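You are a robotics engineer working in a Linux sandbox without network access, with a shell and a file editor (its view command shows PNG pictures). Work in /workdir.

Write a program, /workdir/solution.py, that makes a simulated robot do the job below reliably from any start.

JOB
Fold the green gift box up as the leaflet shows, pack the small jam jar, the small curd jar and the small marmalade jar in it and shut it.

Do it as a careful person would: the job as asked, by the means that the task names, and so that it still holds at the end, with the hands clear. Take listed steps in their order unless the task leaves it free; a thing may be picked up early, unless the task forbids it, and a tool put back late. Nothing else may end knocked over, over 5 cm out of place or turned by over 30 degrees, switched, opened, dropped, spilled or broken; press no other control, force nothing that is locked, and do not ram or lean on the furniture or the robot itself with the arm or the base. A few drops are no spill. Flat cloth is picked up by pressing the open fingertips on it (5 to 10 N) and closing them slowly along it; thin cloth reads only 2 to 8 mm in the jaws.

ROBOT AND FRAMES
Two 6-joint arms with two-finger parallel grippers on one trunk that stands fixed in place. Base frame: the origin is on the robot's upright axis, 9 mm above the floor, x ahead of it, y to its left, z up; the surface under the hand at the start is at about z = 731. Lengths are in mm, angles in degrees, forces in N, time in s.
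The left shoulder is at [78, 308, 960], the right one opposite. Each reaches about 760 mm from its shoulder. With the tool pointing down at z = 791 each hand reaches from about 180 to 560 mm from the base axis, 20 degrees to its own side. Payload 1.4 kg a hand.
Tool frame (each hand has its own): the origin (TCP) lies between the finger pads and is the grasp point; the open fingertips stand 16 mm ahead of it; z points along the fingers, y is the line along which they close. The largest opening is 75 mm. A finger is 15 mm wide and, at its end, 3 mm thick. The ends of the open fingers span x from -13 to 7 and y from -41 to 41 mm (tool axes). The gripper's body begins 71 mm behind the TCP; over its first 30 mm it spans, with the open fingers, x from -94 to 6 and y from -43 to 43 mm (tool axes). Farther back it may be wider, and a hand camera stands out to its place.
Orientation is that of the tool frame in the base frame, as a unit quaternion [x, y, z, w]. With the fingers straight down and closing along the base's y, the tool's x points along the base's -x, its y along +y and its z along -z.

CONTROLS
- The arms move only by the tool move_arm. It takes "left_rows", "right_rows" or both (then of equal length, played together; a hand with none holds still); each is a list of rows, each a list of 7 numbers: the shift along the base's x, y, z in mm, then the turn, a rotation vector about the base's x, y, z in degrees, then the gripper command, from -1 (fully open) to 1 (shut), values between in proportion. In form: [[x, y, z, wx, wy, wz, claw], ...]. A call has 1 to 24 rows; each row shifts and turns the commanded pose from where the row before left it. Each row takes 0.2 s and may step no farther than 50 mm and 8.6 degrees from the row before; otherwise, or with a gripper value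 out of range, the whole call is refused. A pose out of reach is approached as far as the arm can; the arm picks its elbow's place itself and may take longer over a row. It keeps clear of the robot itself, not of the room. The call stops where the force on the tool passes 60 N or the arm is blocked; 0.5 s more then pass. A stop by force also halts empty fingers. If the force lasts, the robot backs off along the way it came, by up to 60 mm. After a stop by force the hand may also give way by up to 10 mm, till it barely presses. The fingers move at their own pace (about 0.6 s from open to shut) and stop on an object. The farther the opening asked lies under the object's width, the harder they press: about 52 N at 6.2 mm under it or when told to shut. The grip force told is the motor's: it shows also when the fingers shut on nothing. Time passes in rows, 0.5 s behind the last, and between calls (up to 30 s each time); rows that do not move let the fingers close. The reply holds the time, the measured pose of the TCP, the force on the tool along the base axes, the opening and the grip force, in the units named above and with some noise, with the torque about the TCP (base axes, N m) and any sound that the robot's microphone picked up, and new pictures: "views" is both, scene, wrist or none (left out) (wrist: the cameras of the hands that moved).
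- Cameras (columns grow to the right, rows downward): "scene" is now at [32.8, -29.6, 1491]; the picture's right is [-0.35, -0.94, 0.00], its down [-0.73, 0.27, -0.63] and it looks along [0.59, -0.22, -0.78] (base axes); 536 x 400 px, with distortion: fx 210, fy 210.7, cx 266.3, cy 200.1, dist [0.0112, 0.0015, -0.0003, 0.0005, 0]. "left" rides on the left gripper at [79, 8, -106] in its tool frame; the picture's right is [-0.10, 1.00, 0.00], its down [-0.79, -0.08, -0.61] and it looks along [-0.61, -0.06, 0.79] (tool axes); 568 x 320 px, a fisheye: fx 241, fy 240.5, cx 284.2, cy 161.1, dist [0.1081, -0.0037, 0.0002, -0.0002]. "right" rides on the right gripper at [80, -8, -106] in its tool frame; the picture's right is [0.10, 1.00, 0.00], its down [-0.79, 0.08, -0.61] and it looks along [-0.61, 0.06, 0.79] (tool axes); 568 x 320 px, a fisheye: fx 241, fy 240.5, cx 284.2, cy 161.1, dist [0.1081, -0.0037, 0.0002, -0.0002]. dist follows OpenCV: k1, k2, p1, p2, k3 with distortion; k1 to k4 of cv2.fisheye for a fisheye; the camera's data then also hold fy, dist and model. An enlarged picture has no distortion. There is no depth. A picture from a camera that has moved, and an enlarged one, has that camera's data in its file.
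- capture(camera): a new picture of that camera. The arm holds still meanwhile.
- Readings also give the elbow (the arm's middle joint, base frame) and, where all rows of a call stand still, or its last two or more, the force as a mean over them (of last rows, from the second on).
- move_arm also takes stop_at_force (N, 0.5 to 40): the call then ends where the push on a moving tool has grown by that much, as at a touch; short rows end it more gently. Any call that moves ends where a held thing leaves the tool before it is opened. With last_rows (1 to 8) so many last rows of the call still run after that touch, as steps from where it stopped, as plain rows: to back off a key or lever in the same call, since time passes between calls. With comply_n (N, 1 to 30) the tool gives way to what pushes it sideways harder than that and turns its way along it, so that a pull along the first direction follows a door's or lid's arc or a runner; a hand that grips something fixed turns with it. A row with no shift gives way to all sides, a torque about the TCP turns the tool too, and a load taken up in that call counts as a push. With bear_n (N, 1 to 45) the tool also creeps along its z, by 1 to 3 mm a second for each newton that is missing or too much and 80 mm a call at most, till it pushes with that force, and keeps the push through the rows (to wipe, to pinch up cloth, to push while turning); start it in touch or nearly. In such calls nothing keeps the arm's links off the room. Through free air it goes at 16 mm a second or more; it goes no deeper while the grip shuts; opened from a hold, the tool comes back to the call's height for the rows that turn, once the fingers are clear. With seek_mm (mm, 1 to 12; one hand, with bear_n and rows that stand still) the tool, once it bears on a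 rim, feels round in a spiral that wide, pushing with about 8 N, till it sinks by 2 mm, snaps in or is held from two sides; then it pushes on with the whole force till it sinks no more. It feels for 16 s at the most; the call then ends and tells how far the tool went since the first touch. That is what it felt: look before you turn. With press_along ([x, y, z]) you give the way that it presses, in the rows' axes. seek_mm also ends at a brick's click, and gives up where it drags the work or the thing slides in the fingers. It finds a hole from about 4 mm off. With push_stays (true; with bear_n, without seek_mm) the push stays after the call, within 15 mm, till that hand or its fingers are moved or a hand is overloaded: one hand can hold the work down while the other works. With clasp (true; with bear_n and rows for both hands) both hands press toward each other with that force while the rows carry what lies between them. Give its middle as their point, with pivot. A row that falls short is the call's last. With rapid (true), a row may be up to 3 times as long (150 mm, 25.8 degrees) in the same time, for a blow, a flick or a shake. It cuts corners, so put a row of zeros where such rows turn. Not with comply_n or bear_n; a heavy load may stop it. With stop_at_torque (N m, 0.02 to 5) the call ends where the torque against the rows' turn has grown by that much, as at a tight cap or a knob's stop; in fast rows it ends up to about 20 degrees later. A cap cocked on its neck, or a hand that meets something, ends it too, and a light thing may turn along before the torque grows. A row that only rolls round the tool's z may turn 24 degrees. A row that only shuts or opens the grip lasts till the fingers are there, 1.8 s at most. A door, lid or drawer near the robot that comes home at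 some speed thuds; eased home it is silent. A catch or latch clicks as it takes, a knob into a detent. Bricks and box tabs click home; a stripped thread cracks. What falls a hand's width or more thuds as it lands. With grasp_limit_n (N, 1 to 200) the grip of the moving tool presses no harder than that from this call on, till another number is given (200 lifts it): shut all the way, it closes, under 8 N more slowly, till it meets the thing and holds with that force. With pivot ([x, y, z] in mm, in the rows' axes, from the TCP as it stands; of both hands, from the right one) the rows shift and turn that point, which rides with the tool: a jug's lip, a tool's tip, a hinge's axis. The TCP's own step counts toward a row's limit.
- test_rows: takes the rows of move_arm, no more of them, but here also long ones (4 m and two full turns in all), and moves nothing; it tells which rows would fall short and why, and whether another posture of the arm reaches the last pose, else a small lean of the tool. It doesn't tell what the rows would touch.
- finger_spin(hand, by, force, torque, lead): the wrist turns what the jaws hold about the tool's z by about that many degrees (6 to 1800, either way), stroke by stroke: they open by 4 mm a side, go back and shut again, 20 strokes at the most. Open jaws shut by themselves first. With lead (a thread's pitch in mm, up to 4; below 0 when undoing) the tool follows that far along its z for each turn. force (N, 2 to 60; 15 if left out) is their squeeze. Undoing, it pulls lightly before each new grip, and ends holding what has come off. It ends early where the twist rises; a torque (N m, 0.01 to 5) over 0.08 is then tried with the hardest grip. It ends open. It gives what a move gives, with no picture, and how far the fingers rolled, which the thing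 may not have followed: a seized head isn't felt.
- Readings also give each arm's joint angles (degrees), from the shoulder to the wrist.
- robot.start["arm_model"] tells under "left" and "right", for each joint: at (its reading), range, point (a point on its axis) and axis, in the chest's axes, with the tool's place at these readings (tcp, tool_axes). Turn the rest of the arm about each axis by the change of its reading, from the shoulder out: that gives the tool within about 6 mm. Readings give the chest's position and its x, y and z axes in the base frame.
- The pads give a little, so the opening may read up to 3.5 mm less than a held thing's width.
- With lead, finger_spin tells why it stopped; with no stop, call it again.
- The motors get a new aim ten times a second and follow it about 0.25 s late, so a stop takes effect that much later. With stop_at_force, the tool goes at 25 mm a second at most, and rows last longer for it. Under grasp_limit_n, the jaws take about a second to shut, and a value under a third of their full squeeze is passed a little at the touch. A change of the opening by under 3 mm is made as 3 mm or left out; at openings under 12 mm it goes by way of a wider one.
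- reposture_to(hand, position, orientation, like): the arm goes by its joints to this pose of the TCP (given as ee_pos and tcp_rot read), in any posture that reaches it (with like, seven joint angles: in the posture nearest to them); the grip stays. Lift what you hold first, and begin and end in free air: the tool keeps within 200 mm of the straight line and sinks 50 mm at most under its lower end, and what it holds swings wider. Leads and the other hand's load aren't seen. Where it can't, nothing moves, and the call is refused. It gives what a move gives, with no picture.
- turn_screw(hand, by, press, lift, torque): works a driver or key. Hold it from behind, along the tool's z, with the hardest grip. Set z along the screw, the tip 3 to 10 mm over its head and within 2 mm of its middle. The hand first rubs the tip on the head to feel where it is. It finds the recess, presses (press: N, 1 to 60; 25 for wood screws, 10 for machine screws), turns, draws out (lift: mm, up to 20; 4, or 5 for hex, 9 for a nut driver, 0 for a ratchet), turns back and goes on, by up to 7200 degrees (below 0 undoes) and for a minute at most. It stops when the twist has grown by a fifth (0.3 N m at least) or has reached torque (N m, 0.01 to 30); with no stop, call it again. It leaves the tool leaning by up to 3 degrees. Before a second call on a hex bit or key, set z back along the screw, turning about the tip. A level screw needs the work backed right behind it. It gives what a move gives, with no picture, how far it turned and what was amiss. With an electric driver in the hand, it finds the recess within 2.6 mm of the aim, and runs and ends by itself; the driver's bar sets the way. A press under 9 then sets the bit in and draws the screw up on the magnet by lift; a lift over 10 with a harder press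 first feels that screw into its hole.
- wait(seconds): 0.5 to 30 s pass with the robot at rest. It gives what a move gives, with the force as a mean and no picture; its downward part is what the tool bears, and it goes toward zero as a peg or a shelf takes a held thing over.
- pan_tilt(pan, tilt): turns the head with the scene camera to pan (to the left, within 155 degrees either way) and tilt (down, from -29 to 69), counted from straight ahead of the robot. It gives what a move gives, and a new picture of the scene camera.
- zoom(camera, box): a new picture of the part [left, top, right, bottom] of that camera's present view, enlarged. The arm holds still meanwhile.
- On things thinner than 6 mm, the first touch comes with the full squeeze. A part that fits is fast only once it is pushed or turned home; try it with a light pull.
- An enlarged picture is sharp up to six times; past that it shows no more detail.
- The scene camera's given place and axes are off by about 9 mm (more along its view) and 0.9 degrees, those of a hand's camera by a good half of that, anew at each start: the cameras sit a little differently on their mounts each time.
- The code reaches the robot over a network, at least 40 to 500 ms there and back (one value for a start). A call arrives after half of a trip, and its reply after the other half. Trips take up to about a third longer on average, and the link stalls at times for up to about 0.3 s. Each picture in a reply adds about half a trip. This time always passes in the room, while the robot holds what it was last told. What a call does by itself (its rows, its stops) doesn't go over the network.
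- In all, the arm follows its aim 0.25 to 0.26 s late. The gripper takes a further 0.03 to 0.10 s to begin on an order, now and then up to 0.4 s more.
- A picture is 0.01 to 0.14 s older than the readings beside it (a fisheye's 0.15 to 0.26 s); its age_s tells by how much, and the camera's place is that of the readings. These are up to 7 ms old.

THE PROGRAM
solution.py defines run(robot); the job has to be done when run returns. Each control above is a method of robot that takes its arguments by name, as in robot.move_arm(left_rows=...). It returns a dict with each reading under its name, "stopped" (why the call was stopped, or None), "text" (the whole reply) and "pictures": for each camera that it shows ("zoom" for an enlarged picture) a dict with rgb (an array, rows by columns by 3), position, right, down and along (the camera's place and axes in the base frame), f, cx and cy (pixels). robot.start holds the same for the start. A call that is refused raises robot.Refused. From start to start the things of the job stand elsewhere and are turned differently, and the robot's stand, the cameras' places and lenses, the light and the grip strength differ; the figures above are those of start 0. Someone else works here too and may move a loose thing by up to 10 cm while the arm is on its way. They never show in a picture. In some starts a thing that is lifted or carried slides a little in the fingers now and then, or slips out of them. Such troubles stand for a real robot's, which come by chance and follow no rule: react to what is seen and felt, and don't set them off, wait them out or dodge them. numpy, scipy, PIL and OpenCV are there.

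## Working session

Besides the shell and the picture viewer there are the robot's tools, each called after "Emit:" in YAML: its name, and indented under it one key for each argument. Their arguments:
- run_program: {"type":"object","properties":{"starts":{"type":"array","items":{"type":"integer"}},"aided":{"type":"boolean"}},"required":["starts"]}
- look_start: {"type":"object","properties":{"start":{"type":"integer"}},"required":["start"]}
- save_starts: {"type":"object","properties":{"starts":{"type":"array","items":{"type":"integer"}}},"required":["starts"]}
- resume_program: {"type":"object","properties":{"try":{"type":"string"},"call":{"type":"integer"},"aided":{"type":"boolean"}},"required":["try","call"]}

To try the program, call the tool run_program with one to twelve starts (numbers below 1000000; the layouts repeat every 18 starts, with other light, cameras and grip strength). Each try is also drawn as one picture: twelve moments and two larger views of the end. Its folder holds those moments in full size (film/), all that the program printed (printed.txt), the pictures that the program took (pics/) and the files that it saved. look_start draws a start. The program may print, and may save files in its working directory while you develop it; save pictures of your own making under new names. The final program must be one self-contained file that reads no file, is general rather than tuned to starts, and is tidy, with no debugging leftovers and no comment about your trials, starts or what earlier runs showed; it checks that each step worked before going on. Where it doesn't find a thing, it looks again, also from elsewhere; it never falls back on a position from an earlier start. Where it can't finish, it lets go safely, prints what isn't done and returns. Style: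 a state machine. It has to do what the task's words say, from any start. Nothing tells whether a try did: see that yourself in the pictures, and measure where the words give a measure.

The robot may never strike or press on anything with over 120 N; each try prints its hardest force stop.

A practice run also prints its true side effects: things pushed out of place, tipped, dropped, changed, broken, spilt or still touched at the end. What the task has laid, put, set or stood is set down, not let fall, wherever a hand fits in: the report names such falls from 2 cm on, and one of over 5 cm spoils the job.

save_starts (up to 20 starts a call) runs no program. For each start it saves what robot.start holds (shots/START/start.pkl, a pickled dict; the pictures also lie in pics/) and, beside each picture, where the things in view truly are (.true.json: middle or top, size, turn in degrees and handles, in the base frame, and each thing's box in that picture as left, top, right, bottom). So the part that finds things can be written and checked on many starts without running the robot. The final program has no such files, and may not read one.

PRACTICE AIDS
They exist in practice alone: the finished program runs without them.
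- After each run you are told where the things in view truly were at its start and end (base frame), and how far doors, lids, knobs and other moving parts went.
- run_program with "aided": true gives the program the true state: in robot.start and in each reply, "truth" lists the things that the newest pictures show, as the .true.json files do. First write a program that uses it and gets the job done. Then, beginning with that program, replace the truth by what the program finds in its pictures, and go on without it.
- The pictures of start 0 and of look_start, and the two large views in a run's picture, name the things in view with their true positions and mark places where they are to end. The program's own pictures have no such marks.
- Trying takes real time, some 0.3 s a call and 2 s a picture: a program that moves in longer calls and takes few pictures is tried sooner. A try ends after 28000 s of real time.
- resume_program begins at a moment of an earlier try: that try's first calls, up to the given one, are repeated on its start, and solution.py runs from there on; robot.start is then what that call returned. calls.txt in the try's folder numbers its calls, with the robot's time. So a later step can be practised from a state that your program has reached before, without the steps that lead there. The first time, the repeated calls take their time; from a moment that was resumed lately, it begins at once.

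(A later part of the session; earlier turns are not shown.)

```bash
cd /workdir && cat dev/ops.py
```

```text
def M(hand,P): return P if hand=='right' else mirror(P)
OTHER={'left':'right','right':'left'}
WIDE=(30,20,12,6,3)
def easy(hand,tip,extra=0):
    """world pose with the fingertips at tip, comfortable for the arm"""
    tip=np.asarray(tip,float);d=tip[:2]-SHOULDER[hand][:2];far=np.linalg.norm(d);d=d/far
    lean=-d*np.clip((far-430)/4+extra,0,60)+vec(np.clip((290-tip[0])/1.7,0,40),0)
    return hand_pose(tip,math.degrees(math.atan2(d[1],d[0])),lean)
def rest_pose(r,h): return inverse(r.box)@hand_pose([320,330 if h=='left' else -330,r.box[2,3]+180],0)
def place(r,x,y,yaw): return frame((x,y,r.box[2,3]),turn(yaw*Z))
def panel(r,name,angle): return panel_frames({**r.folds,name:angle})[name]
def reaching(hand,tip,extra=0):
    tip=np.asarray(tip,float);d=tip[:2]-SHOULDER[hand][:2];far=np.linalg.norm(d)
    return hand_pose(tip,0,-d/far*np.clip((far-430)/4+extra,0,60)+vec(np.clip((290-tip[0])/1.7,0,40),0))
def drag(r,spots,B1,press=15):
    B0=r.box
    def P(h,t,z=3): return inverse(r.box)@reaching(h,carry(between(B0,B1,t),[*spots[h],z]))
    r.move(**{h:[Goal(P(h,0,80),0),P(h,0,14)] for h in HANDS});look(r,"left",reaches=WIDE);look(r,"right",reaches=WIDE);B0=r.box
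    r.move(**{h:Goal(P(h,0),push=-2*Z) for h in HANDS},speed=30);r.move(**{h:Goal(P(h,0),push=-press*Z) for h in HANDS},speed=80)
    was=[r.pose(h)[:3,3]*(1,1,0) for h in HANDS]
    n=math.ceil(max(abs(wrap(heading(B1)-heading(B0)))/15,np.linalg.norm(B1[:3,3]-B0[:3,3])/80))
    def G(h,t):
        d=(P(h,t+.01)[:3,3]-P(h,t)[:3,3])*100;return Goal(P(h,t),push=press*(.35*d/max(15,np.linalg.norm(d))-Z))
    r.move(**{h:[G(h,t) for t in np.linspace(0,1,n+1)] for h in HANDS},speed=100)
    print('lag',*[r.lag(h) for h in HANDS])
    now=[r.pose(h)[:3,3]*(1,1,0) for h in HANDS];r.relax(*HANDS)
    r.move(**{h:[up(r.pose(h),15),up(r.pose(h),100)] for h in HANDS})
    a,b=was[1]-was[0],now[1]-now[0];R=turn(math.degrees(math.atan2(b[1],b[0])-math.atan2(a[1],a[0]))*Z)
    r.expect_box(B0@frame((now[0]+now[1])/2-R@(was[0]+was[1])/2,R),8,3);print('expect',r.box[:3,3],heading(r.box))
    look(r,'left',reaches=WIDE);look(r,'right',reaches=WIDE);r.rep('dragged')
def look(r,h,**a):
    n,m=r.look(h,**a);b=r.T['']
    print(f'  look {h[0]} {n}/{m} err',r.box[:2,3]-b['centre'][:2],f"{wrap(heading(r.box)-b['yaw']):.1f}",*[f"{SHORT(k)}={r.folds[k]:.0f}/{r.T.get(k,b).get('now',b.get('tilt',0)):.0f}" for k in a.get('free',())])
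    if n<.3*m: r.mark();raise Trouble('lost')
def crack(r,h,name,edge,out,toe,top,side=0*Z,w=74):
    """edge: a point on the free edge of the flat blank"""
    axis=np.cross(out,Z);edge=vec(*edge,0);P=about(edge+3*out,-2.4*axis)@up(about(edge,side)@hand_pose(edge+(3-w/2)*out,toe),6*sin(np.linalg.norm(side)))
    r.move(**{h:[Goal(back_off(P,60),w),up(P,12)]});look(r,h);r.settle(h)
    def G(P,inner,outer,op):
        a=P[:3,1]*np.sign(P[:3,1]@out)*w/2000
        return Goal(P,op,inner+outer,np.cross(a,outer-inner))
    def tips():
        P=r.pose(h);a=P[:3,1]*np.sign(P[:3,1]@out)*r.width(h)/2;return f"in {P[:3,3]-a} out {P[:3,3]+a} grip {r.reply[h+'_gripper_force']} w {r.width(h)} F {r.force(h)}"
    r.move(**{h:G(P,-Z,-Z,w)},speed=30);r.move(**{h:G(P,-32*Z-2*out,-4*Z,w)},speed=100);print(tips(),r.reply[h+'_force'])
    P=nudged(P,np.r_[-1.5*out,0,0,0])
    r.move(**{h:G(P,-32*Z-5*out,-4*Z,0)},grasp_limit_n=20,rest=2);print(tips())
    pivot=edge-(w-3)*out+3*Z
    for a in (10,25,40,top):
        r.move(**{h:[G(about(pivot,b*axis)@P,-35*Z-5*out,4*Z,0) for b in (a-7,a)]},speed=100);print(tips())
    r.rep('cracked',h,cam=h)
    Q=about(pivot,top*axis)@P
    r.move(**{h:G(Q,-10*Z,0*Z,75)},rest=1)
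    r.move(**{h:[Q,nudged(Q,np.r_[-25*Q[:3,2],0,0,0]),back_off(P,80)]},grasp_limit_n=200)
def back_off(P,d): return P@frame((0,0,-d))
F=vec(0,-HALF_Y,BOARD/2)
def pointing(tip,axis,camera):
    z=-unit(axis);x=unit(camera-z*(camera@z));return frame(tip,np.column_stack([x,np.cross(z,x),z]))
def grip_pose(h,a,u,tilt,toe): return about(F,-(a-90)*X)@M(h,hand_pose([u,-HALF_Y,39.5],toe,(tilt,0)))
def holding(P,down=0,torque=0,push=0*Z):
    H=vec(P[0,3],*F[1:]);f=push-down*Z
    return Goal(P,None,f,np.cross((H-P[:3,3])/1000,f)-torque*X)
def pinch(r,h,grip):
    def at():
        P=grip_pose(h,92,*grip);a=r.folds['front'];return frame((0,-55*cos(a)-1.5,63*sin(a)-63))@P
    r.move(**{h:[Goal(up(at(),95),36),up(at(),45)]});look(r,h,free=['front'],doubt=5)
    r.move(**{h:[up(at(),35),at()]},speed=100)
    r.move(**{h:Goal(at(),0)},grasp_limit_n=200,rest=2);r.rep('pinched',h,cam=h)
def let_go(r,h):
    P=r.pose(h);r.move(**{h:[P,Goal(P,30)]},rest=1);r.move(**{h:[back_off(P,45),up(back_off(P,45),50)]})
def slide(r,h,goal,B1):
    B0=r.box;n=math.ceil(max(abs(wrap(heading(B1)-heading(B0)))/20,np.linalg.norm(B1[:3,3]-B0[:3,3])/100))
    r.move(**{h:[goal._replace(pose=inverse(B0)@between(B0,B1,(i+1)/n)@goal.pose) for i in range(n)]},speed=120)
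    r.expect_box(B1,5,2);r.goal[h]=goal
def fold_front(r,h,top=145):
    g=(30,20,180);pinch(r,h,g)
    r.move(**{h:[holding(grip_pose(h,b,*g),6,.002*b) for b in np.linspace(50,top,8)]},speed=100);r.rep('over',h,cam=h)
    a=.6*(top-16)
    r.move(**{h:[holding(grip_pose(h,b,*g),4,.004*(b-a)) for b in np.linspace(top-10,a,5)]},speed=100);r.folds['front']=a
    let_go(r,h);r.estimate.box_may_have_moved(6,2);look(r,h,free=['front'],doubt=5,reaches=WIDE)


def fresh(r):
    v=r.estimate.values[:4].copy();r.estimate=Estimate();r.estimate.values[:4]=v;r.estimate.covariance[2,2]=1;r.estimate.box_may_have_moved(3,1)
    r.trim={h:np.zeros(6) for h in HANDS}
def bring(r,B1):
    for _ in range(5):
        d=wrap(heading(B1)-heading(r.box));far=np.linalg.norm((B1-r.box)[:2,3])
        if abs(d)<5 and far<15: return
        n=math.ceil(abs(d)/75+1e-6);a=90-d/n/2-heading(r.box);s=105*vec(cos(a),sin(a))
        drag(r,{'left':s,'right':-s},between(r.box,B1,1/n))
def pusher(h,tip,e,side): return M(h,pointing(tip,vec(sin(side),cos(e)*cos(side),sin(e)*cos(side)),X))
def press(r,h,P,force=22):
    r.move(**{h:[Goal(up(P,80),0),up(P,14)]});look(r,h)
    r.move(**{h:Goal(P,push=-2*Z)},speed=30);r.move(**{h:Goal(P,push=-force*Z)},speed=100)
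def lift_off(r,h,z=80):
    P=r.pose(h);r.move(**{h:[P,up(P,20)]},speed=60);r.move(**{h:up(P,z)})
def wall_stroke(h,d,u,side,steps):
    """d=1: back wall; steps: (angle, hand elevation, force)"""
    out=[]
    for t,e,f in steps:
        along,n=vec(0,d*cos(t),sin(t)),vec(0,-d*sin(t),cos(t))
        out.append(Goal(pusher(h,vec(u,d*HALF_Y,1.5)+52*along-4.2*n,90-d*(90-e),side),0,f*n))
    return out

def raise_front(r,h,u=-30):
    o=OTHER[h];press(r,h,pusher(h,vec(u,31,4),61,15))
    path=wall_stroke(h,-1,u,10,[(8,45,0),(25,45,1),(45,45,3),(65,45,4),(90,45,4.5),(115,45,5),(136,55,7),(146,60,19),(157,63,27)]);P=path[0].pose
    r.move(**{o:[Goal(frame((0,-35,70))@P,0),frame((0,-30,8))@P]});look(r,o,free=['front'],doubt=4);r.move(**{o:frame((0,-22,0))@P});r.settle(o)
    r.move(**{o:path},speed=80,rest=2);r.folds['front']=157;r.rep('front',o,cam=o)
    path=wall_stroke(h,-1,u,10,[(148,60,8),(130,50,3),(105,50,1),(85,45,0),(65,45,0)]);r.folds.update({'front':90,'left front ear':-35,'right front ear':-35})
    r.move(**{o:path+[frame((0,-40,70))@path[-1].pose]},speed=100);look(r,o,free=['front','left front ear','right front ear'],doubt=6,reaches=WIDE);r.mark()
def raise_back(r,h,u=0):
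    o=OTHER[h];P=pusher(h,vec(u,-24,4),107,18)
    lift_off(r,h,60);r.move(**{h:pusher(h,vec(u,200,110),45,10)});r.estimate.box_may_have_moved(3,1)
    press(r,o,P,22);r.rep('left alone',o,cam=o);r.mark()
    def chain(t,p,c,e,f):
        fr=panel_frames({'back':t,'lid':p,'flap':r.folds['flap']});v=END_Y-c;T=fr['flap' if v>FLAP_Y else 'lid' if v>LID_Y else 'back']
        return Goal(pusher(h,carry(T,[u,v,-2.7]),e,10),0,f*T[:3,2])
    P=pusher(h,vec(u,END_Y-12,5),38,10)
    r.move(**{h:[frame((0,25,70))@P,frame((0,25,10))@P]});look(r,h,free=['flap'],doubt=4);r.move(**{h:frame((0,20,0))@P});r.settle(h)
    r.move(**{h:[P]+[chain(*a) for a in [(10,7,14,32,.5),(20,14,25,30,.7),(30,19,45,30,.9),(45,20,80,30,1.3),(55,17,130,30,2)]]},speed=100)
    steps=[(65,32,4),(90,45,4.5),(115,45,6),(136,48,9),(146,50,21),(157,53,29)];H=r.goal[o]
    r.move(**{h:wall_stroke(h,1,u,10,steps),o:[H._replace(push=H.push+.35*f*sin(t)*Y) for t,e,f in steps]},speed=80,rest=2);r.folds.update(back=157,lid=-62);r.rep('back',h,o,cam='scene')
    steps=[(148,52,9),(130,48,3),(105,45,1),(85,35,0),(65,30,0)]
    r.move(**{h:wall_stroke(h,1,u,10,steps),o:H},speed=100);r.folds.update({'back':88,'lid':-32,'left back ear':-35,'right back ear':-35})
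    r.move(**{h:frame((0,130,30))@r.goal[h].pose});lift_off(r,o,100);r.estimate.box_may_have_moved(3,1);look(r,o,free=['front','back','lid','flap'],doubt=8,reaches=WIDE);r.rep('free',cam='scene');r.mark()
def MG(h,G):
    if h=='right': return G
    if not isinstance(G,Goal): return mirror(G)
    return Goal(mirror(G.pose),G.opening,G.push*(-1,1,1),G.twist*(1,-1,-1))
def carry_box(r,h,B1):
    g=(30,25,180);pinch(r,h,g)
    G=holding(grip_pose(h,88,*g),1,.04);r.move(**{h:G});slide(r,h,G,B1);r.folds['front']=78
    let_go(r,h);look(r,h,free=['front','back','lid'],doubt=5,reaches=WIDE)
def ear(r,h,d):
    wall='back' if d>0 else 'front';name=f'{h} {wall} ear'
    def G(u,v,z=17,phi=0,f=0):
        return MG(h,Goal(hand_pose((u,d*v,z),*((30,(22+8*(phi==0),-24+6*(phi==0))) if d>0 else (35,(22,-12)))),0,f*vec(-sin(phi),-d*cos(phi),.6*min(0,cos(phi)))))
    def v0(): return max(60,d*carry(panel_frames(r.folds)[name],[137 if h=='right' else -137,d*96,0])[1])+19+7*d
    r.move(**{h:[G(180,v0()-25-25*d,90),G(165,v0(),25)]});look(r,h,free=[wall,name],doubt=6)
    r.move(**{h:[G(150,v0()),G(117,v0())]});r.settle(h,tolerance=2.5)
    r.move(**{h:[G(118,75,17,-20,.3),G(124,58,17,5,.7),G(121,40,17,35,1),G(109,25,17,65,1.3),G(92,19,17,95,1.7),G(74,23,17,125,2.2),G(62,37,17,150,2.8),G(56,49,17,174,3.6+d*.5)]},speed=80,rest=1);r.rep('in',h,cam=h)
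    r.move(**{h:[G(64,37,18,150,1.5),G(85,22,20),G(110,28,25),G(135,28-20*d,95)]},speed=110);r.folds.update({name:93,wall:72})
    look(r,h,free=[wall,name],doubt=7);r.mark()
def body_gap(W):
    c=carry(W,[-20,0,-103]);h=(c[2]-850)/100;return c[0]-247+36.5*h+13*max(h,-1.4)**2
def comfy(hand,tip):
    d=unit(tip[:2]-SHOULDER[hand][:2]);toe=math.degrees(math.atan2(d[1],d[0]))
    poses=[hand_pose(tip,toe,-d*a if a>0 else vec(-a,0)) for a in sorted(range(-25,66,5),key=lambda a:abs(a-8))]
    return max(poses,key=lambda W:min(joint_margin(hand,W),body_gap(W)-15,18))
def via(r,h,tip): return inverse(r.box)@comfy(h,carry(r.box,tip))
def ears(r,h):
    o=OTHER[h]
    r.move(**{h:M(h,hand_pose((170,-60,110),60,(20,-10)))})
    press(r,o,M(h,hand_pose((-42,-5,4),90,(-16,-20))),18)
    ear(r,h,-1);ear(r,h,1);lift_off(r,o,110);r.estimate.box_may_have_moved(3,1)
HOLD=(45,32,180)
def side_point(angles,c,off=-3.5,v=-10):
    T=panel_frames(dict(zip(('right outer','right top','right inner'),angles)))['right inner']
    return carry(T,[INNER_X+c,v,off]),T[:3,2]
def side_stroke(r,h,slow=False):
    o=OTHER[h];names=[f'{h} {n}' for n in ('outer','top','inner')]
    P=M(h,hand_pose((END_X+25,-10,9),90,(45,-15)));r.move(**{h:[Goal(up(P,90),0),up(P,15)]})
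    pinch(r,o,HOLD);H=grip_pose(o,90,*HOLD);r.move(**{o:[holding(H,2,.06),up(grip_pose(o,82,*HOLD),30)]});r.folds['front']=90
    r.move(**{h:[P,M(h,hand_pose((END_X-16,-10,9),90,(45,-15)))]},speed=100);r.rep('under',h,o,cam=h)
    r.move(**{o:[holding(H,2,.06),holding(H,14,.06)]},speed=80);r.rep('down',h,o,cam=h);r.mark()
    def G(a,c,f,lean):
        p,n=side_point(a,c);return MG(h,Goal(hand_pose(p,90,lean),0,f*n))
    steps=[((15,5,5),45,.4,(48,-15)),((40,10,10),42,.7,(50,-15)),((70,15,15),42,1,(50,-20)),((88,30,27),42,1.5,(45,-25)),((88,52,45),42,2,(30,-25)),((88,72,62),42,2.5,(10,-25))]
    for a in steps:
        r.move(**{h:G(*a)},speed=100);r.folds.update(zip(names,a[0]));r.rep(f's{a[0]}',h,cam='scene');print('    lag',r.lag(h),r.lag(o))
    back=[((80,62,50),42,1,(30,-25)),((65,50,40),42,.3,(45,-25)),((47,38,30),42,0,(50,-20)),((30,30,22),42,0,(50,-20))]
    r.move(**{h:[G(*a) for a in back]});r.folds.update(zip(names,(46,37,30)));look(r,h,free=names,doubt=6);r.mark()
def side_curl(r,h):
    o=OTHER[h];names=[f'{h} {n}' for n in ('outer','top','inner')]
    def G(u,z,lam,w,push=(0,0),op=None):
        c=vec(u-w/2*cos(lam),-6,z+w/2*sin(lam))
        return MG(h,Goal(about(c,lam*Y)@hand_pose(c,90,(0,-22)),w if op is None else op,vec(push[0],0,push[1])))
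    r.move(**{h:G(170,38,55,60)});r.estimate.box_may_have_moved(4,1.5);look(r,h,free=names+['back'],doubt=6,reaches=WIDE)
    for a in [(128,38,58,60,(-.5,0)),(96,45,50,60,(-2.3,0)),(95,42,25,55,(-2,-1.5)),(95,38,5,45,(-1.5,-2)),(95,26,0,32,(-1.5,-1.5)),(95,22,0,18,(-2,-1)),(95,22,0,10,(-2,-1),0)]:
        r.move(**{h:G(*a)},speed=100,rest=2);r.rep(f'c{a[:4]}',h,cam='scene');print('    lag',r.lag(h),r.lag(o),r.reply[h+'_gripper_force'])
    r.move(**{h:[G(105,22,0,30)]},rest=2);r.rep('open',h,cam='scene')
    r.move(**{h:G(105,90,0,30)});r.folds.update(zip(names,(90,90,90)));r.rep('up',h,cam='scene');r.mark();look(r,h,free=names,doubt=6);r.mark()
def lid_push(r,h,steps,u=55,s=60):
    def G(w,l,f,du=0):
        T=panel_frames({'back':w,'lid':l})['lid'];c=carry(T,[u+du,LID_Y+s,-7])
        return MG(h,Goal(pointing(c,vec(.8,.12,.6-.6*max(0,(70-w-l)/60)),-Y),0,f*T[:3,2]))
    w,l=r.folds['back'],r.folds['lid']
    r.move(**{h:[G(w-12,l,0,130),G(w-12,l,0)]})
    for a in steps:
        r.move(**{h:G(*a)},speed=80);r.folds.update(back=a[0],lid=a[1]);r.rep(f'l{a}',h,cam='scene')
    r.move(**{h:G(*a,130)})
BH=vec(0,HALF_Y,BOARD/2)
def ear_grip(h,w,a=90):
    p=carry(panel_frames({'back':w,'right back ear':a})['right back ear'],[EAR_X+32,HALF_Y+35,1.5])
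    return M(h,hand_pose(p,90,(0,55-w)))
def erect_back(r,h):
    n=f'{h} back ear'
    def at(): return ear_grip(h,r.folds['back'],r.folds[n])
    r.move(**{h:[Goal(frame((0,-20,50))@at(),32),at()]},speed=100);r.move(**{h:Goal(at(),0)},rest=2);r.rep('ear pinched',h,cam=h)
    P=ear_grip(h,96,r.folds[n])
    r.move(**{h:Goal(P,None,-3*Z,.08*X)},speed=80);r.folds['back']=88;r.rep('ear held',h,cam=h)
    r.move(**{h:Goal(P,30)},rest=1);r.move(**{h:frame((0,-40,70))@P});r.estimate.box_may_have_moved(5,2);look(r,h,free=['back','front','lid'],doubt=5,reaches=WIDE)
```

```bash
cd /workdir && cat src/e_rig.py dev/h.py dev/e41.py dev/mk.sh
```

```text
# ---------------------------------------------------------------- where things truly are

class Estimate:
    """Kalman filter over the box's place, each arm's errors and the head camera's error."""

    BOX = slice(0, 4)  # x, y, table height, heading
    PART = {"left": slice(4, 22), "right": slice(22, 40), "scene": slice(40, 46)}
    # joint offsets, sag of three joints, fingertip shift, shoulder shift, shoulder turn
    ARM_SPREAD = [1, 1, 1, 3, 3, 3] + [0.7] * 3 + [1.2] * 3 + [7] * 3 + [0.6] * 3

    def __init__(self):
        self.values = np.zeros(46)
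        self.covariance = np.diag(vec(0, 0, 12, 0, *self.ARM_SPREAD * 2, 6, 6, 8, 0.6, 0.6, 0.6) ** 2)

    def box(self, values=None):
        x, y, z, angle = (self.values if values is None else values)[self.BOX]
        return frame((x, y, z), turn(angle * Z))

    def box_may_have_moved(self, shift, angle):
        self.covariance[self.BOX, self.BOX] += np.diag(vec(shift, shift, 0, angle) ** 2)

    def true_pose(self, part, read, values=None):
        """The true pose of a hand, or of the head camera, that is read as given."""
        e = (self.values if values is None else values)[self.PART[part]]
        if part == "scene":
            return nudged(read, e)
        q = joints_for(part, read)
        if q is None:
            return read
        links = link_frames(part, q)
        hand = (links[5][:3, 3] + links[6][:3, 3]) / 2
        across = links[0][:3, 0]
        levers = [(hand - links[joint][:3, 3]) @ across / 400 for joint in (1, 2, 3)]
        q = q + e[:6] + vec(0, *(e[6:9] * levers), 0, 0)
        return frame(e[12:15]) @ about(SHOULDER[part], e[15:18]) @ link_frames(part, q)[-1] @ frame(e[9:12])

    def reading_for(self, hand, pose):
        """The reading at which the hand truly has the pose."""
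        read = pose
        for _ in range(3):
            read = nudged(read, difference(pose, self.true_pose(hand, read)))
        return read

    def update(self, view_of, slack, fit):
        """Takes in a picture. view_of(values) is its camera in the box frame, slack the
        part of that which the filter doesn't model, and fit(camera, prior) the fit."""
        camera = view_of(self.values)
        jacobian = np.column_stack([difference(view_of(self.values + 0.01 * step), camera) / 0.01
                                    for step in np.eye(len(self.values))])
        prior = jacobian @ self.covariance @ jacobian.T + np.diag(slack ** 2)
        change, covariance = fit(camera, prior)
        gain = self.covariance @ jacobian.T @ np.linalg.inv(prior)
        self.values = self.values + gain @ change
        covariance = self.covariance - gain @ (prior - covariance) @ gain.T
        self.covariance = (covariance + covariance.T) / 2
        return nudged(camera, change)


def difference(pose, other):
    """The change that nudges other to pose."""
    return np.r_[pose[:3, 3] - other[:3, 3], turn_of(pose[:3, :3] @ other[:3, :3].T)]


def between(a, b, share):
    return nudged(a, share * difference(b, a))


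# ---------------------------------------------------------------- the robot

class Goal(NamedTuple):
    """A pose of the fingertips in the box frame, an opening, and what to exert there (N, N m)."""
    pose: np.ndarray
    opening: float = None
    push: np.ndarray = np.zeros(3)
    twist: np.ndarray = np.zeros(3)


class Rig:
    """The robot, moved and watched in the frame of the box."""

    def __init__(self, robot):
        self.robot = robot
        self.reply = robot.start
        self.estimate = Estimate()
        self.folds = dict.fromkeys(PANELS, 0.0)
        self.aim = {hand: self.reading(hand) for hand in HANDS}
        self.opening = {hand: self.width(hand) for hand in HANDS}
        self.goal = dict.fromkeys(HANDS)
        self.wanted = {hand: joints_for(hand, self.aim[hand]) for hand in HANDS}
        self.lead = {hand: np.zeros(6) for hand in HANDS}
        self.trim = {hand: np.zeros(6) for hand in HANDS}
        self.nominal_mount, self.mount = {}, {}
        for hand in HANDS:
            picture = Picture(robot.start["pictures"][hand])
            self.nominal_mount[hand] = inverse(self.reading(hand)) @ picture.pose
            self.mount[hand], _ = calibrate_mount(picture, self.nominal_mount[hand], self.width(hand))

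    def call(self, control, **arguments):
        reply = getattr(self.robot, control)(**arguments)
        if "left_ee_pos" in reply:
            self.reply = reply
        return reply

    def reading(self, hand):
        axes = Rotation.from_quat(self.reply[f"{hand}_tcp_rot"]).as_matrix()
        return frame(self.reply[f"{hand}_ee_pos"], axes) @ TIP

    def width(self, hand):
        return self.reply[f"{hand}_grip_width"]

    @property
    def box(self):
        return self.estimate.box()

    def pose(self, hand):
        """The hand's true pose in the box frame."""
        return inverse(self.box) @ nudged(self.estimate.true_pose(hand, self.reading(hand)), self.trim[hand])

    def lag(self, hand):
        """From the fingertips to their goal."""
        return self.goal[hand].pose[:3, 3] - self.pose(hand)[:3, 3]

    def joints(self, hand, pose):
        """The joint readings at which the hand truly has the pose."""
        q = joints_for(hand, self.estimate.reading_for(hand, nudged(self.box @ pose, -self.trim[hand])))
        if q is None:
            raise Trouble(f"the {hand} hand can't reach its place")
        return q

    def levers(self, hand, q):
        """Torque on each joint, in N m, for each newton at the fingertips along the box's axes."""
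        return tip_levers(hand, q)[0] @ self.box[:3, :3]

    def force(self, hand):
        """The force that the fingertips exert, from how far the joints give way."""
        q = joints_for(hand, self.reading(hand))
        give = joints_for(hand, self.aim[hand]) - q
        return np.linalg.lstsq(self.levers(hand, q) / STIFFNESS[:, None], give, rcond=None)[0]

    def push_to_shift(self, hand, shift, pressing=None):
        """The added push that shifts the fingertips so; none of it lies along pressing."""
        levers = self.levers(hand, joints_for(hand, self.reading(hand)))
        compliance = 1000 * levers.T @ (levers * np.radians(1 / STIFFNESS)[:, None])
        free = np.eye(3) if pressing is None else np.linalg.svd([pressing])[2][1:]
        return free.T @ np.linalg.solve(free @ compliance @ free.T, free @ shift)

    def aim_for(self, hand, goal):
        """What to command so that the soft joints, led by their friction, meet the goal."""
        q = self.joints(hand, goal.pose)
        step, self.wanted[hand] = q - self.wanted[hand], q
        self.lead[hand] += np.minimum(abs(step), 1) * (np.sign(step) * FRICTION - self.lead[hand])
        levers, axes = tip_levers(hand, q) @ self.box[:3, :3]
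        return link_frames(hand, q + self.lead[hand] + (levers @ goal.push + axes @ goal.twist) / STIFFNESS)[-1]

    def move(self, speed=150.0, rest=0, **arguments):
        """Moves each named hand through its goals or poses; with None it waits a turn.

        The hands' lists are played together; other arguments go to move_arm.
        """
        paths = {hand: arguments.pop(hand) for hand in HANDS if hand in arguments}
        paths = {hand: path if isinstance(path, list) else [path] for hand, path in paths.items()}
        rows = {hand: [] for hand in paths}
        for index in range(max(map(len, paths.values()))):
            legs, count = {}, 1
            for hand, path in paths.items():
                before = self.aim[hand], self.opening[hand]
                if index < len(path) and path[index] is not None:
                    goal = path[index] if isinstance(path[index], Goal) else Goal(path[index])
                    self.goal[hand], self.aim[hand] = goal, self.aim_for(hand, goal)
                    if goal.opening is not None:
                        self.opening[hand] = goal.opening
                legs[hand] = (*before, self.aim[hand], self.opening[hand])
                change = difference(self.aim[hand], before[0])
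                count = max(count, math.ceil(np.linalg.norm(change[:3]) / (0.2 * speed)),
                            math.ceil(np.linalg.norm(change[3:]) / min(7.0, speed / 10)))
            for hand, (a, was, b, now) in legs.items():
                tools = [between(a, b, i / count) @ inverse(TIP) for i in range(count + 1)]
                rows[hand] += [[*difference(tools[i + 1], tools[i]), claw(was + (now - was) * (i + 1) / count)]
                               for i in range(count)]
        for hand in rows:
            rows[hand] += [[0] * 6 + [claw(self.opening[hand])]] * rest
        for first in range(0, len(next(iter(rows.values()))), 24):
            part = {f"{hand}_rows": np.round(r[first:first + 24], 4).tolist() for hand, r in rows.items()}
            reply = self.call("move_arm", **part, **arguments)
            if reply["stopped"] or "out of reach" in reply["text"]:
                self.aim.update({hand: self.reading(hand) for hand in rows})
                if "left the tool" in (reply["stopped"] or ""):
                    return self.move(speed=speed, rest=rest, **{hand: self.goal[hand] for hand in rows}, **arguments)
                raise Trouble(f"a move was stopped: {reply['stopped'] or 'out of reach'}")

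    def settle(self, *hands, tolerance=1.2):
        """Brings hands that are in free air closer to their goals."""
        for _ in range(4):
            off = [hand for hand in hands if np.linalg.norm(self.lag(hand)) > tolerance]
            if not off:
                return
            for hand in off:
                self.wanted[hand] = self.joints(hand, self.goal[hand].pose)
                self.lead[hand] += self.wanted[hand] - joints_for(hand, self.reading(hand))
            self.move(**{hand: self.goal[hand] for hand in off})

    def relax(self, *hands):
        """Takes all load off the hands where they are."""
        self.move(**{hand: self.pose(hand) for hand in hands})

    def expect_box(self, place, shift, angle):
        """The box is about to be at place, give or take shift and angle."""
        self.estimate.values[[0, 1, 3]] = *place[:2, 3], heading(place)
        self.estimate.box_may_have_moved(shift, angle)

    def look(self, hand, free=(), doubt=15.0, reaches=(14, 8, 4, 2.5), loaded=False):
        """Looks with a hand's camera and corrects the hand's pose and the free folds."""
        picture = Picture(self.call("capture", camera=hand)["pictures"][hand])
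        read = picture.pose @ inverse(self.nominal_mount[hand])
        estimate, counts = self.estimate, []

        def view_of(values):
            return inverse(estimate.box(values)) @ estimate.true_pose(hand, read, values) @ self.mount[hand]

        def fit(camera, prior):
            whole = np.diag(np.full(6 + len(free), doubt ** 2, float))
            whole[:6, :6] = prior
            change, covariance, *found = fit_box(picture, camera, self.folds, free, whole, reaches)
            counts.extend(found)
            for name, d in zip(free, change[6:]):
                self.folds[name] += d
            return change[:6], covariance[:6, :6]

        slack = vec(0.8, 0.8, 0.5, 0.15, 0.15, 0.15) * (4 if loaded else 1)
        camera = estimate.update(view_of, slack, fit)
        self.trim[hand] = difference(self.box @ camera @ inverse(self.mount[hand]), estimate.true_pose(hand, read))
        return counts


def claw(opening):
    return float(np.clip(1 - 2 * opening / FULL_OPENING, -1, 1))

import pickle, copy, os
np.set_printoptions(precision=1,suppress=True,linewidth=200)
def tname(n):
    n=n.replace('green gift box','').strip().replace('wall top','top').replace(' wall','').replace('lid wing','wing').replace('tuck ','')
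    return n
SHORT=lambda n:''.join(w[0] for w in n.split()) if ' ' in n else n
class Dev(Rig):
    def __init__(s,robot,state=None):
        s.robot=robot;s.n=0;s.T={};s.states={};s.pics=[]
        if state:
            S=pickle.load(open('/workdir/runs/'+state[0]+'/states.pkl','rb'))
            s.goal=dict.fromkeys(HANDS);s.lead={h:np.zeros(6) for h in HANDS}
            s.n=state[1];s.__dict__.update(unpack(S[s.n]));s.reply=robot.start
            s.folds.setdefault('bottom',0.)
            if not hasattr(s,'wanted'): s.wanted={h:joints_for(h,s.aim[h]) for h in HANDS}
        else:
            Rig.__init__(s,robot);s.take(robot.start)
            T=s.T[''];s.estimate.values[:4]=[*T['centre'][:2],T['centre'][2]-1.5,T['yaw']];s.estimate.box_may_have_moved(1,.5);s.estimate.covariance[2,2]=1
    def take(s,r):
        s.fresh={tname(t['name']):t for t in r.get('truth',[])};s.T.update(s.fresh)
    def call(s,control,**a):
        r=Rig.call(s,control,**a);s.n+=1;s.take(r)
        odd=[l for l in r['text'].split('\n') if not l.startswith(('time_s','left_','right_','chest','head','left joints','right joints')) and control=='move_arm']
        if odd or r.get('stopped'): print('  !',s.n,r.get('stopped'),' | '.join(odd)[:220])
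        return r
    def move(s,**a):
        for h in HANDS:
            if h in a:
                for st in (a[h] if isinstance(a[h],list) else [a[h]]):
                    P=st[0] if isinstance(st,tuple) else st
                    if P is not None and joint_margin(h,s.box@P)<1:
                        q=joints_for(h,s.box@P);raise RuntimeError(f'{h} margin {P[:3,3]} {q}')
        return Rig.move(s,**a)
    def mark(s,tag=''):
        s.states[s.n]=pack({k:v for k,v in s.__dict__.items() if k not in('robot','states','pics','reply','n')})
        pickle.dump(s.states,open('states.pkl','wb'));print('MARK',s.n,tag)
    def tfolds(s):
        for k,t in s.fresh.items():
            if 'now' in t: s.folds[k]=t['now']
    def rep(s,tag,*hands,cam=None):
        if cam: s.call('capture',camera=cam)
        b=s.T['']
        print(s.n,tag,*[f"{h[0].upper()}{s.pose(h)[:3,3]} F{s.force(h).round()} w{s.width(h):.0f}" for h in hands],'box',*[f'{x:.0f}' for x in b['centre']+[b['yaw']]],f"t{b['tilt']}" if b.get('tilt') else '',' '.join(f"{SHORT(k)}={t['now']:.0f}" for k,t in s.fresh.items() if abs(t.get('now',0))>0.9))
def pack(d):
    d=dict(d);d['estimate']=dict(d['estimate'].__dict__);d['goal']={h:g and tuple(g) for h,g in d['goal'].items()};return copy.deepcopy(d)
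def unpack(d):
    e=Estimate();e.__dict__.update(d['estimate']);w,V=np.linalg.eigh((e.covariance+e.covariance.T)/2);e.covariance=V*np.maximum(w,1e-3)@V.T;d['estimate']=e
    if 'goal' in d: d['goal']={h:g and Goal(*g) for h,g in d['goal'].items()}
    return d
def sync(r,*hands):
    for h in hands:
        r.aim[h]=r.reading(h)
def retruth(r,cam='scene'):
    r.call('capture',camera=cam);T=r.T[''];r.estimate.values[[0,1,3]]=[*T['centre'][:2],T['yaw']];r.estimate.box_may_have_moved(.6,.4)
def test(r,h,*Ps,world=True):
    rows=[];a=r.aim[h]@inverse(TIP)
    for P in Ps:
        b=(P if world else r.reading_for(h,P))@inverse(TIP);rows.append([*map(float,difference(b,a)),1.]);a=b
    return r.robot.test_rows(**{h+'_rows':rows})
def padpose(tip,toe,lean,op,out):
    P=hand_pose(tip,toe,lean);s=np.sign(P[:3,1]@out)
    return P@frame((0,-s*op/2,0))
def mirror(P): return np.diag([-1.,1,1,1])@P@np.diag([1.,-1,1,1])
def up(P,z): return nudged(P,vec(0,0,z,0,0,0))
LOOKS=[];_fit_box=fit_box
def fit_box(picture,camera,folds,free,prior,reaches):
    out=_fit_box(picture,camera,folds,free,prior,reaches)
    LOOKS.append(dict(pic={**picture.__dict__,'rgb':picture.rgb.astype(np.uint8)},camera=camera,folds=dict(folds),free=list(free),prior=prior,reaches=reaches,out=tuple(out)))
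    pickle.dump(LOOKS,open('looks.pkl','wb'));return out
def run(robot):
    r=Dev(robot,('048_start10',130))
    raise_front(r,'right');raise_back(r,'right')
    r.move(left=rest_pose(r,'left'),right=[via(r,'right',(0,240,230)),via(r,'right',(30,20,240))])
    carry_box(r,'right',place(r,420,0,-90));r.mark()
    ears(r,'right');ears(r,'left');r.mark();erect_back(r,'left');r.mark()
    side_stroke(r,'left');side_curl(r,'left')
#!/bin/bash
cd /workdir; cat src/[a-e]_*.py dev/h.py "$@" > solution.py; python3 -m py_compile solution.py
```

```bash
cd /workdir && cat src/b_cam.py src/c_arm.py src/d_see.py
```

```text
# ---------------------------------------------------------------- pictures

class Picture:
    """A picture with its lens; pose is the camera's frame as the robot reads it."""

    def __init__(self, data):
        self.rgb = np.asarray(data["rgb"], np.float32)
        self.height, self.width = self.rgb.shape[:2]
        axes = np.column_stack([data["right"], data["down"], data["along"]])
        self.pose = frame(data["position"], Rotation.from_matrix(axes).as_matrix())
        self.focal = vec(data["f"], data.get("fy", data["f"]))
        self.centre = vec(data["cx"], data["cy"])
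        self.model = data.get("model")
        self.dist = np.asarray(data.get("dist", np.zeros(5)), float)

    def project(self, points):
        """Pixels of points given in the camera's frame."""
        x, y, z = np.asarray(points, float).T
        k = self.dist
        if self.model == "fisheye":
            radius = np.hypot(x, y) + 1e-9
            angle = np.minimum(np.arctan2(radius, z), 1.75)
            a2 = angle * angle
            scale = angle * (1 + a2 * (k[0] + a2 * (k[1] + a2 * (k[2] + a2 * k[3])))) / radius
            x, y = x * scale, y * scale
        else:
            z = np.maximum(z, 1.0)
            x, y = np.clip(x / z, -4, 4), np.clip(y / z, -4, 4)
            r2 = x * x + y * y
            scale = 1 + r2 * (k[0] + r2 * (k[1] + r2 * k[4]))
            x, y = (x * scale + 2 * k[2] * x * y + k[3] * (r2 + 2 * x * x),
                    y * scale + 2 * k[3] * x * y + k[2] * (r2 + 2 * y * y))
        return np.stack([x, y], -1) * self.focal + self.centre

    def rays(self, pixels):
        """Unit directions, in the camera's frame, of the pixels."""
        pixels = np.asarray(pixels, float).reshape(-1, 1, 2)
        K = np.array([[self.focal[0], 0, self.centre[0]], [0, self.focal[1], self.centre[1]], [0, 0, 1]])
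        undo = cv2.fisheye.undistortPoints if self.model == "fisheye" else cv2.undistortPoints
        rays = at_height(undo(pixels, K, self.dist)[:, 0], 1.0)
        return rays / np.linalg.norm(rays, axis=1, keepdims=True)

    def holds(self, pixels, margin):
        inside = np.all((pixels > margin) & (pixels < vec(self.width, self.height) - 1 - margin), -1)
        if self.model == "fisheye":
            inside &= np.linalg.norm((pixels - self.centre) / self.focal, axis=-1) < 1.2
        return inside

    def colours(self, pixels):
        return sample(self.rgb, pixels)


def sample(image, pixels):
    """Values of the image at an array of pixels whose last axis is (column, row)."""
    pixels = np.asarray(pixels, np.float32)
    if pixels.ndim == 2:
        return sample(image, pixels[:, None])[:, 0]
    return cv2.remap(image, pixels[..., 0], pixels[..., 1], cv2.INTER_LINEAR, borderMode=cv2.BORDER_REPLICATE)


def greenness(rgb):
    """About 0.3 on the card and about 0 on anything grey."""
    r, g, b = np.moveaxis(rgb, -1, 0)
    return (g - 0.75 * r - 0.25 * b) / (g + r + 20.0)


def steepest_rise(profiles, offsets, allowed=True):
    """Where each row of profiles rises most, to a fraction of a step, and by how much."""
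    rise = np.zeros_like(profiles)
    rise[:, 2:-2] = profiles[:, 4:] + profiles[:, 3:-1] - profiles[:, 1:-3] - profiles[:, :-4]
    best = np.clip(np.argmax(rise * allowed, 1), 1, len(offsets) - 2)
    rows = np.arange(len(profiles))
    before, peak, after = rise[rows, best - 1], rise[rows, best], rise[rows, best + 1]
    shift = np.clip(0.5 * (after - before) / np.maximum(2 * peak - before - after, 1e-6), -1, 1)
    strength = (rise * allowed)[rows, best]
    return offsets[best] + shift * (offsets[1] - offsets[0]), strength


def solve(residuals, values, spread, tolerance, rounds=3):
    """Robust least squares; spread is how far each value is expected to lie from zero."""
    values = np.array(values, float)
    for _ in range(rounds):
        error = residuals(values)
        jacobian = np.column_stack([(residuals(values + 1e-2 * step) - error) / 1e-2
                                    for step in np.eye(len(values))])
        change = np.zeros(len(values))
        for _ in range(4):
            weight = 1 / (1 + ((error + jacobian @ change) / tolerance) ** 2) / tolerance ** 2
            information = jacobian.T @ (jacobian * weight[:, None]) + np.diag(1 / spread ** 2)
            change = -np.linalg.solve(information, jacobian.T @ (weight * error) + values / spread ** 2)
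        values += change
    return values, np.linalg.inv(information)


# ---------------------------------------------------------------- arms
# A hand's pose is the frame of its fingertips: the tool's axes, with the
# origin midway between the ends of the fingers.

TIP = frame((0.5, 0, 15.5))
FULL_OPENING = 75.0
SHOULDER = {"left": vec(60, 300, 960), "right": vec(60, -300, 960)}
SHOULDER_OUT, UPPER_ARM, FOREARM, FOREARM_BEND, WRIST_LINK = 20.0, 264.0, 252.2, 13.76, 74.0
WRIST_TO_TIP = vec(44.0, 0, 166.0) + TIP[:3, 3]
LOWEST = vec(-140, -88, 2, -88, -88, -118)
HIGHEST = vec(140, 118, 175, 88, 88, 118)
STIFFNESS = np.radians(vec(80, 80, 80, 10, 10, 10))  # N m for each degree that a joint gives
FRICTION = vec(0.15, 0.33, 0.3, 0.25, 0.25, 0.2)  # degrees that a joint trails its aim


def joints_for(hand, pose):
    """Swing, shoulder, elbow, pitch, yaw and roll for a pose; None if it is too far."""
    axes = pose[:3, :3]
    wrist = pose[:3, 3] - axes @ WRIST_TO_TIP - SHOULDER[hand]
    swing = math.degrees(math.atan2(wrist[1], wrist[0]))
    back = turn(-swing * Z)
    wrist, axes = back @ wrist, back @ axes
    pitch = math.degrees(math.atan2(axes[0, 2], axes[2, 2])) % 360
    yaw = math.degrees(math.asin(np.clip(-axes[1, 2], -1, 1)))
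    rest = (turn(pitch * Y) @ turn(yaw * X)).T @ axes
    roll = math.degrees(math.atan2(rest[1, 0], rest[0, 0]))
    out, up = wrist[0] - SHOULDER_OUT - WRIST_LINK * sin(pitch), wrist[2] - WRIST_LINK * cos(pitch)
    straight = (out * out + up * up - UPPER_ARM ** 2 - FOREARM ** 2) / (2 * UPPER_ARM * FOREARM)
    if abs(straight) >= 1:
        return None
    bend = math.degrees(math.acos(straight))
    shoulder = math.degrees(math.atan2(out, up)
                            - math.atan2(FOREARM * sin(bend), UPPER_ARM + FOREARM * cos(bend)))
    elbow = bend + FOREARM_BEND
    return vec(swing, shoulder, elbow, pitch - shoulder - elbow, yaw, roll)


def link_frames(hand, q):
    """Frames at the six joints and, last, at the fingertips."""
    steps = ((SHOULDER[hand], Z), (SHOULDER_OUT * X, Y), (UPPER_ARM * Z, Y),
             (FOREARM * vec(-sin(FOREARM_BEND), 0, cos(FOREARM_BEND)), Y),
             (WRIST_LINK * Z, X), (0 * Z, Z))
    frames = [np.eye(4)]
    for (shift, axis), angle in zip(steps, q):
        frames.append(frames[-1] @ frame(shift, turn(axis * angle)))
    return frames[1:] + [frames[-1] @ frame(WRIST_TO_TIP)]


def tip_levers(hand, q):
    """Torque on each joint for each N, and for each N m, at the fingertips (base axes)."""
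    *links, tip = link_frames(hand, q)
    axes = np.array([link[:3, axis] for link, axis in zip(links, (2, 1, 1, 1, 0, 2))])
    return np.array([np.cross(axes, [tip[:3, 3] - link[:3, 3] for link in links]) / 1000, axes])


def joint_margin(hand, pose):
    """Degrees between the pose and the nearest end of a joint."""
    q = joints_for(hand, pose)
    if q is None:
        return -90.0
    return float(min((q - LOWEST).min(), (HIGHEST - q).min(), q[2] - FOREARM_BEND - 20))


def hand_pose(tip, toe, lean=(0, 0)):
    """Fingers down at tip, their slanted edge toward the heading toe (degrees).

    lean: degrees by which the wrist is then tipped toward x and toward y.
    """
    upright = turn(toe * Z) @ np.diag([-1.0, 1.0, -1.0])
    return frame(tip, turn((-lean[1], lean[0], 0)) @ upright)


def finger_edges(opening):
    """Points on the fingers' outline as the hand's camera sees it, and the directions there."""
    corners = np.array([(6.3, 21, -59.5), (6.3, 7.4, -27.1), (6.3, 2.7, -0.3), (6.3, 0, -0.3),
                        (-6.2, 0, -0.3), (-34.3, 1.35, -31.5)]) + (0, opening / 2 + 0.5, 0)
    spans = ((8, 0.03, 0.9), (8, 0.1, 0.92), (2, 0.4, 0.6), (3, 0.3, 0.8), (10, 0.1, 1.0))
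    points, directions = [], []
    for side in (-1, 1):
        ends = corners * (1, side, 1)
        for a, b, (count, first, last) in zip(ends, ends[1:], spans):
            points += [a + (b - a) * t for t in np.linspace(first, last, count)]
            directions += [side * unit(b - a)] * count
    return np.array(points), np.array(directions)


def nudged(pose, change):
    """The pose shifted by change[:3] and turned about its own origin by change[3:]."""
    return frame(pose[:3, 3] + change[:3], turn(change[3:6]) @ pose[:3, :3])


def image_normals(picture, points, directions):
    pixels = picture.project(points)
    along = picture.project(points + 0.3 * directions) - pixels
    along /= np.linalg.norm(along, axis=1, keepdims=True) + 1e-9
    return pixels, np.column_stack([-along[:, 1], along[:, 0]])


def calibrate_mount(picture, nominal, opening):
    """Where the camera truly sits on the hand, from the open fingers in its picture.

    Returns that frame and the share of the fingers' outline that fits it.
    """
    points, directions = finger_edges(opening)
    change = np.zeros(6)
    for reach in (20, 14, 9, 5, 3):
        view = inverse(nudged(nominal, change))
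        pixels, normals = image_normals(picture, carry(view, points), directions @ view[:3, :3].T)
        offsets = np.arange(-reach, reach + 0.1, 0.5)
        light = picture.colours(pixels[:, None] + offsets[:, None] * normals[:, None]).max(-1)
        found, strength = steepest_rise(light, offsets, np.roll(light, 4, 1) < 95)
        seen = pixels + found[:, None] * normals

        def residuals(c):
            now = picture.project(carry(inverse(nudged(nominal, c)), points))
            return ((now - seen) * normals).sum(1)[strength > 25]

        change, _ = solve(residuals, change, vec(4, 4, 4, 0.3, 0.3, 0.3), reach / 6)
    return nudged(nominal, change), np.sum(abs(residuals(change)) < 0.6) / len(points)


# ---------------------------------------------------------------- the box in pictures

def draw_panel_map():
    """The number of the panel at each half millimetre of the flat blank; -1 beside it."""
    drawn = np.full((1201, 1201), -1, np.int8)
    for number, (*_, outline) in enumerate(PANELS.values()):
        cv2.fillPoly(drawn, [np.round((np.array(outline) + 300) * 2).astype(np.int32)], number)
    return drawn


PANEL_MAP = draw_panel_map()
RIMS = {name: along_outline(panel[3], 4.0) for name, panel in PANELS.items()}


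def panel_at(points):
    cells = np.clip(np.round((points[..., :2] + 300) * 2), 0, 1200).astype(int)
    return PANEL_MAP[cells[..., 1], cells[..., 0]]


def panels_met(frames, eye, rays):
    """The panel that each ray meets first (-1: none), and whether it is green there or a cut edge."""
    nearest, met, green = np.full(len(rays), np.inf), np.full(len(rays), -1), np.zeros(len(rays), bool)
    for number, (name, T) in enumerate(frames.items()):
        outline = np.array(PANELS[name][3])
        start, way = carry(inverse(T), eye), rays @ T[:3, :3] + 1e-9
        low, high = (np.r_[outline.min(0), 0] - start) / way, (np.r_[outline.max(0), BOARD] - start) / way
        enter, leave = np.minimum(low, high), np.maximum(low, high).min(1)
        which = np.flatnonzero((enter.max(1) < leave) & (leave > 0))
        steps = np.linspace(enter.max(1)[which], leave[which], 7, axis=1)
        points = start + steps[..., None] * way[which, None]
        inside = panel_at(points) == number
        rows, first = np.arange(len(which)), inside.argmax(1)
        across = way[which] / np.linalg.norm(way[which, :2], axis=1, keepdims=True)
        on_face = (first == 0) & (enter[which].argmax(1) == 2)
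        on_crease = panel_at(points[rows, first] - 1.5 * across) >= 0
        nearer = inside.any(1) & (steps[rows, first] < nearest[which])
        nearest[which[nearer]] = steps[rows, first][nearer]
        met[which[nearer]], green[which[nearer]] = number, (on_face | on_crease)[nearer]
    return met, green


def green_outline(picture, camera, folds):
    """Where green should end in the picture of a camera whose pose in the box frame is given.

    Rows of: panel number, point on the flat blank, its pixel, outward normal in the picture.
    """
    frames, view, eye = panel_frames(folds), inverse(camera), camera[:3, 3]
    rows = []
    for number, (name, T) in enumerate(frames.items()):
        points, directions = RIMS[name]
        for z in (0, BOARD):
            flat = at_height(points, z)
            rows.append(np.column_stack([np.full(len(flat), number), flat, carry(T, flat),
                                         at_height(directions, 0) @ T[:3, :3].T]))
    rows = np.concatenate(rows)
    rows = rows[picture.holds(picture.project(carry(view, rows[:, 4:7])), 4)]
    rays = rows[:, 4:7] - eye
    rays /= np.linalg.norm(rays, axis=1, keepdims=True)
    aside = np.cross(rays, rows[:, 7:])
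    slant = np.linalg.norm(aside, axis=1, keepdims=True)
    aside /= (slant + 1e-9) * picture.focal[0]
    met, green = map(np.array, zip(*[panels_met(frames, eye, rays + step * aside) for step in (-2.5, -0.7, 0.7, 2.5)]))
    ends = (green[0] == green[1]) & (green[1] != green[2]) & (green[2] == green[3])
    ends &= (met[1:3] == rows[:, 0]).any(0) & (slant[:, 0] > 0.2)
    pixels = picture.project(rays @ view[:3, :3].T * 100)
    along = picture.project((rays + 1e-3 * rows[:, 7:]) @ view[:3, :3].T * 100) - pixels
    normals = along[:, ::-1] * (-1, 1) / (np.linalg.norm(along, axis=1, keepdims=True) + 1e-12)
    outward = picture.project((rays + aside) @ view[:3, :3].T * 100) - pixels
    normals *= np.sign((normals * outward).sum(1) * (green[1] - 0.5))[:, None]
    return np.column_stack([rows[:, :4], pixels, normals])[ends]


def unmistakable(pixels, normals, reach):
    """Which outline points have no like edge beside them."""
    apart = pixels[None] - pixels[:, None]
    across = abs((apart * normals[:, None]).sum(-1))
    along = abs((apart * normals[:, None, ::-1] * (1, -1)).sum(-1))
    return ~((across > 2) & (across < reach) & (along < 4) & (normals @ normals.T > 0.8)).any(1)


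def find_card_edges(picture, pixels, normals, reach):
    """Along each normal, the place where green ends, whether it does, and whether a hand hides it."""
    offsets = np.arange(-reach - 2, reach + 3.1, 0.5)
    rgb = picture.colours(pixels[:, None] + offsets[:, None] * normals[:, None])
    green, dark = greenness(rgb) > 0.12, rgb.max(-1) < 70
    allowed = np.roll(green, 4, 1) & ~np.roll(green, -4, 1) & ~np.roll(dark, -5, 1) & (abs(offsets) <= reach)
    found, strength = steepest_rise(rgb @ vec(0.75, -1, 0.25).astype(np.float32), offsets, allowed)
    return pixels + found[:, None] * normals, strength > 14, (dark & ~green)[:, abs(offsets) < 3].mean(1) > 0.3


class Fit(NamedTuple):
    change: np.ndarray
    covariance: np.ndarray
    fitting: int
    sought: int

    @property
    def share(self):
        return self.fitting / (self.sought + 10)


def fit_box(picture, camera, folds, free, prior, reaches):
    """Fits the camera's pose in the box frame, and the free folds, to the outline of the green.

    prior is the covariance of these unknowns.
    """
    root = np.linalg.cholesky(prior)

    def state(values):
        change = root @ values
        return nudged(camera, change), {**folds, **{name: folds[name] + d for name, d in zip(free, change[6:])}}

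    def fit_from(values):
        for reach in reaches:
            rows = green_outline(picture, *state(values))
            rows = rows[unmistakable(rows[:, 4:6], rows[:, 6:8], 1.5 * reach)]
            if not len(rows):
                return Fit(np.zeros(len(prior)), prior, 0, 0)
            seen, found, hidden = find_card_edges(picture, rows[:, 4:6], rows[:, 6:8], reach)
            rows, seen = rows[found], seen[found]

            def residuals(v):
                pose, angles = state(v)
                T = np.array(list(panel_frames(angles).values()))[rows[:, 0].astype(int)]
                points = np.einsum("nij,nj->ni", T[:, :3, :3], rows[:, 1:4]) + T[:, :3, 3]
                return ((picture.project(carry(inverse(pose), points)) - seen) * rows[:, 6:8]).sum(1)

            values, covariance = solve(residuals, values, np.full(len(values), 0.4), max(0.6, reach / 5), 2)
        return Fit(root @ values, root @ covariance @ root.T / 0.4 ** 2,
                   int(np.sum(abs(residuals(values)) < 1.2)), int(np.sum(found | ~hidden)))

    best = fit_from(np.zeros(len(prior)))
    for step in np.eye(len(prior))[6:]:
        for size in (1, -1, 2, -2):
            if best.share < 0.9:
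                best = max(best, fit_from(np.linalg.solve(root, best.change * (1 - step)) + size * step),
                           key=lambda fit: fit.share)
    return best
```

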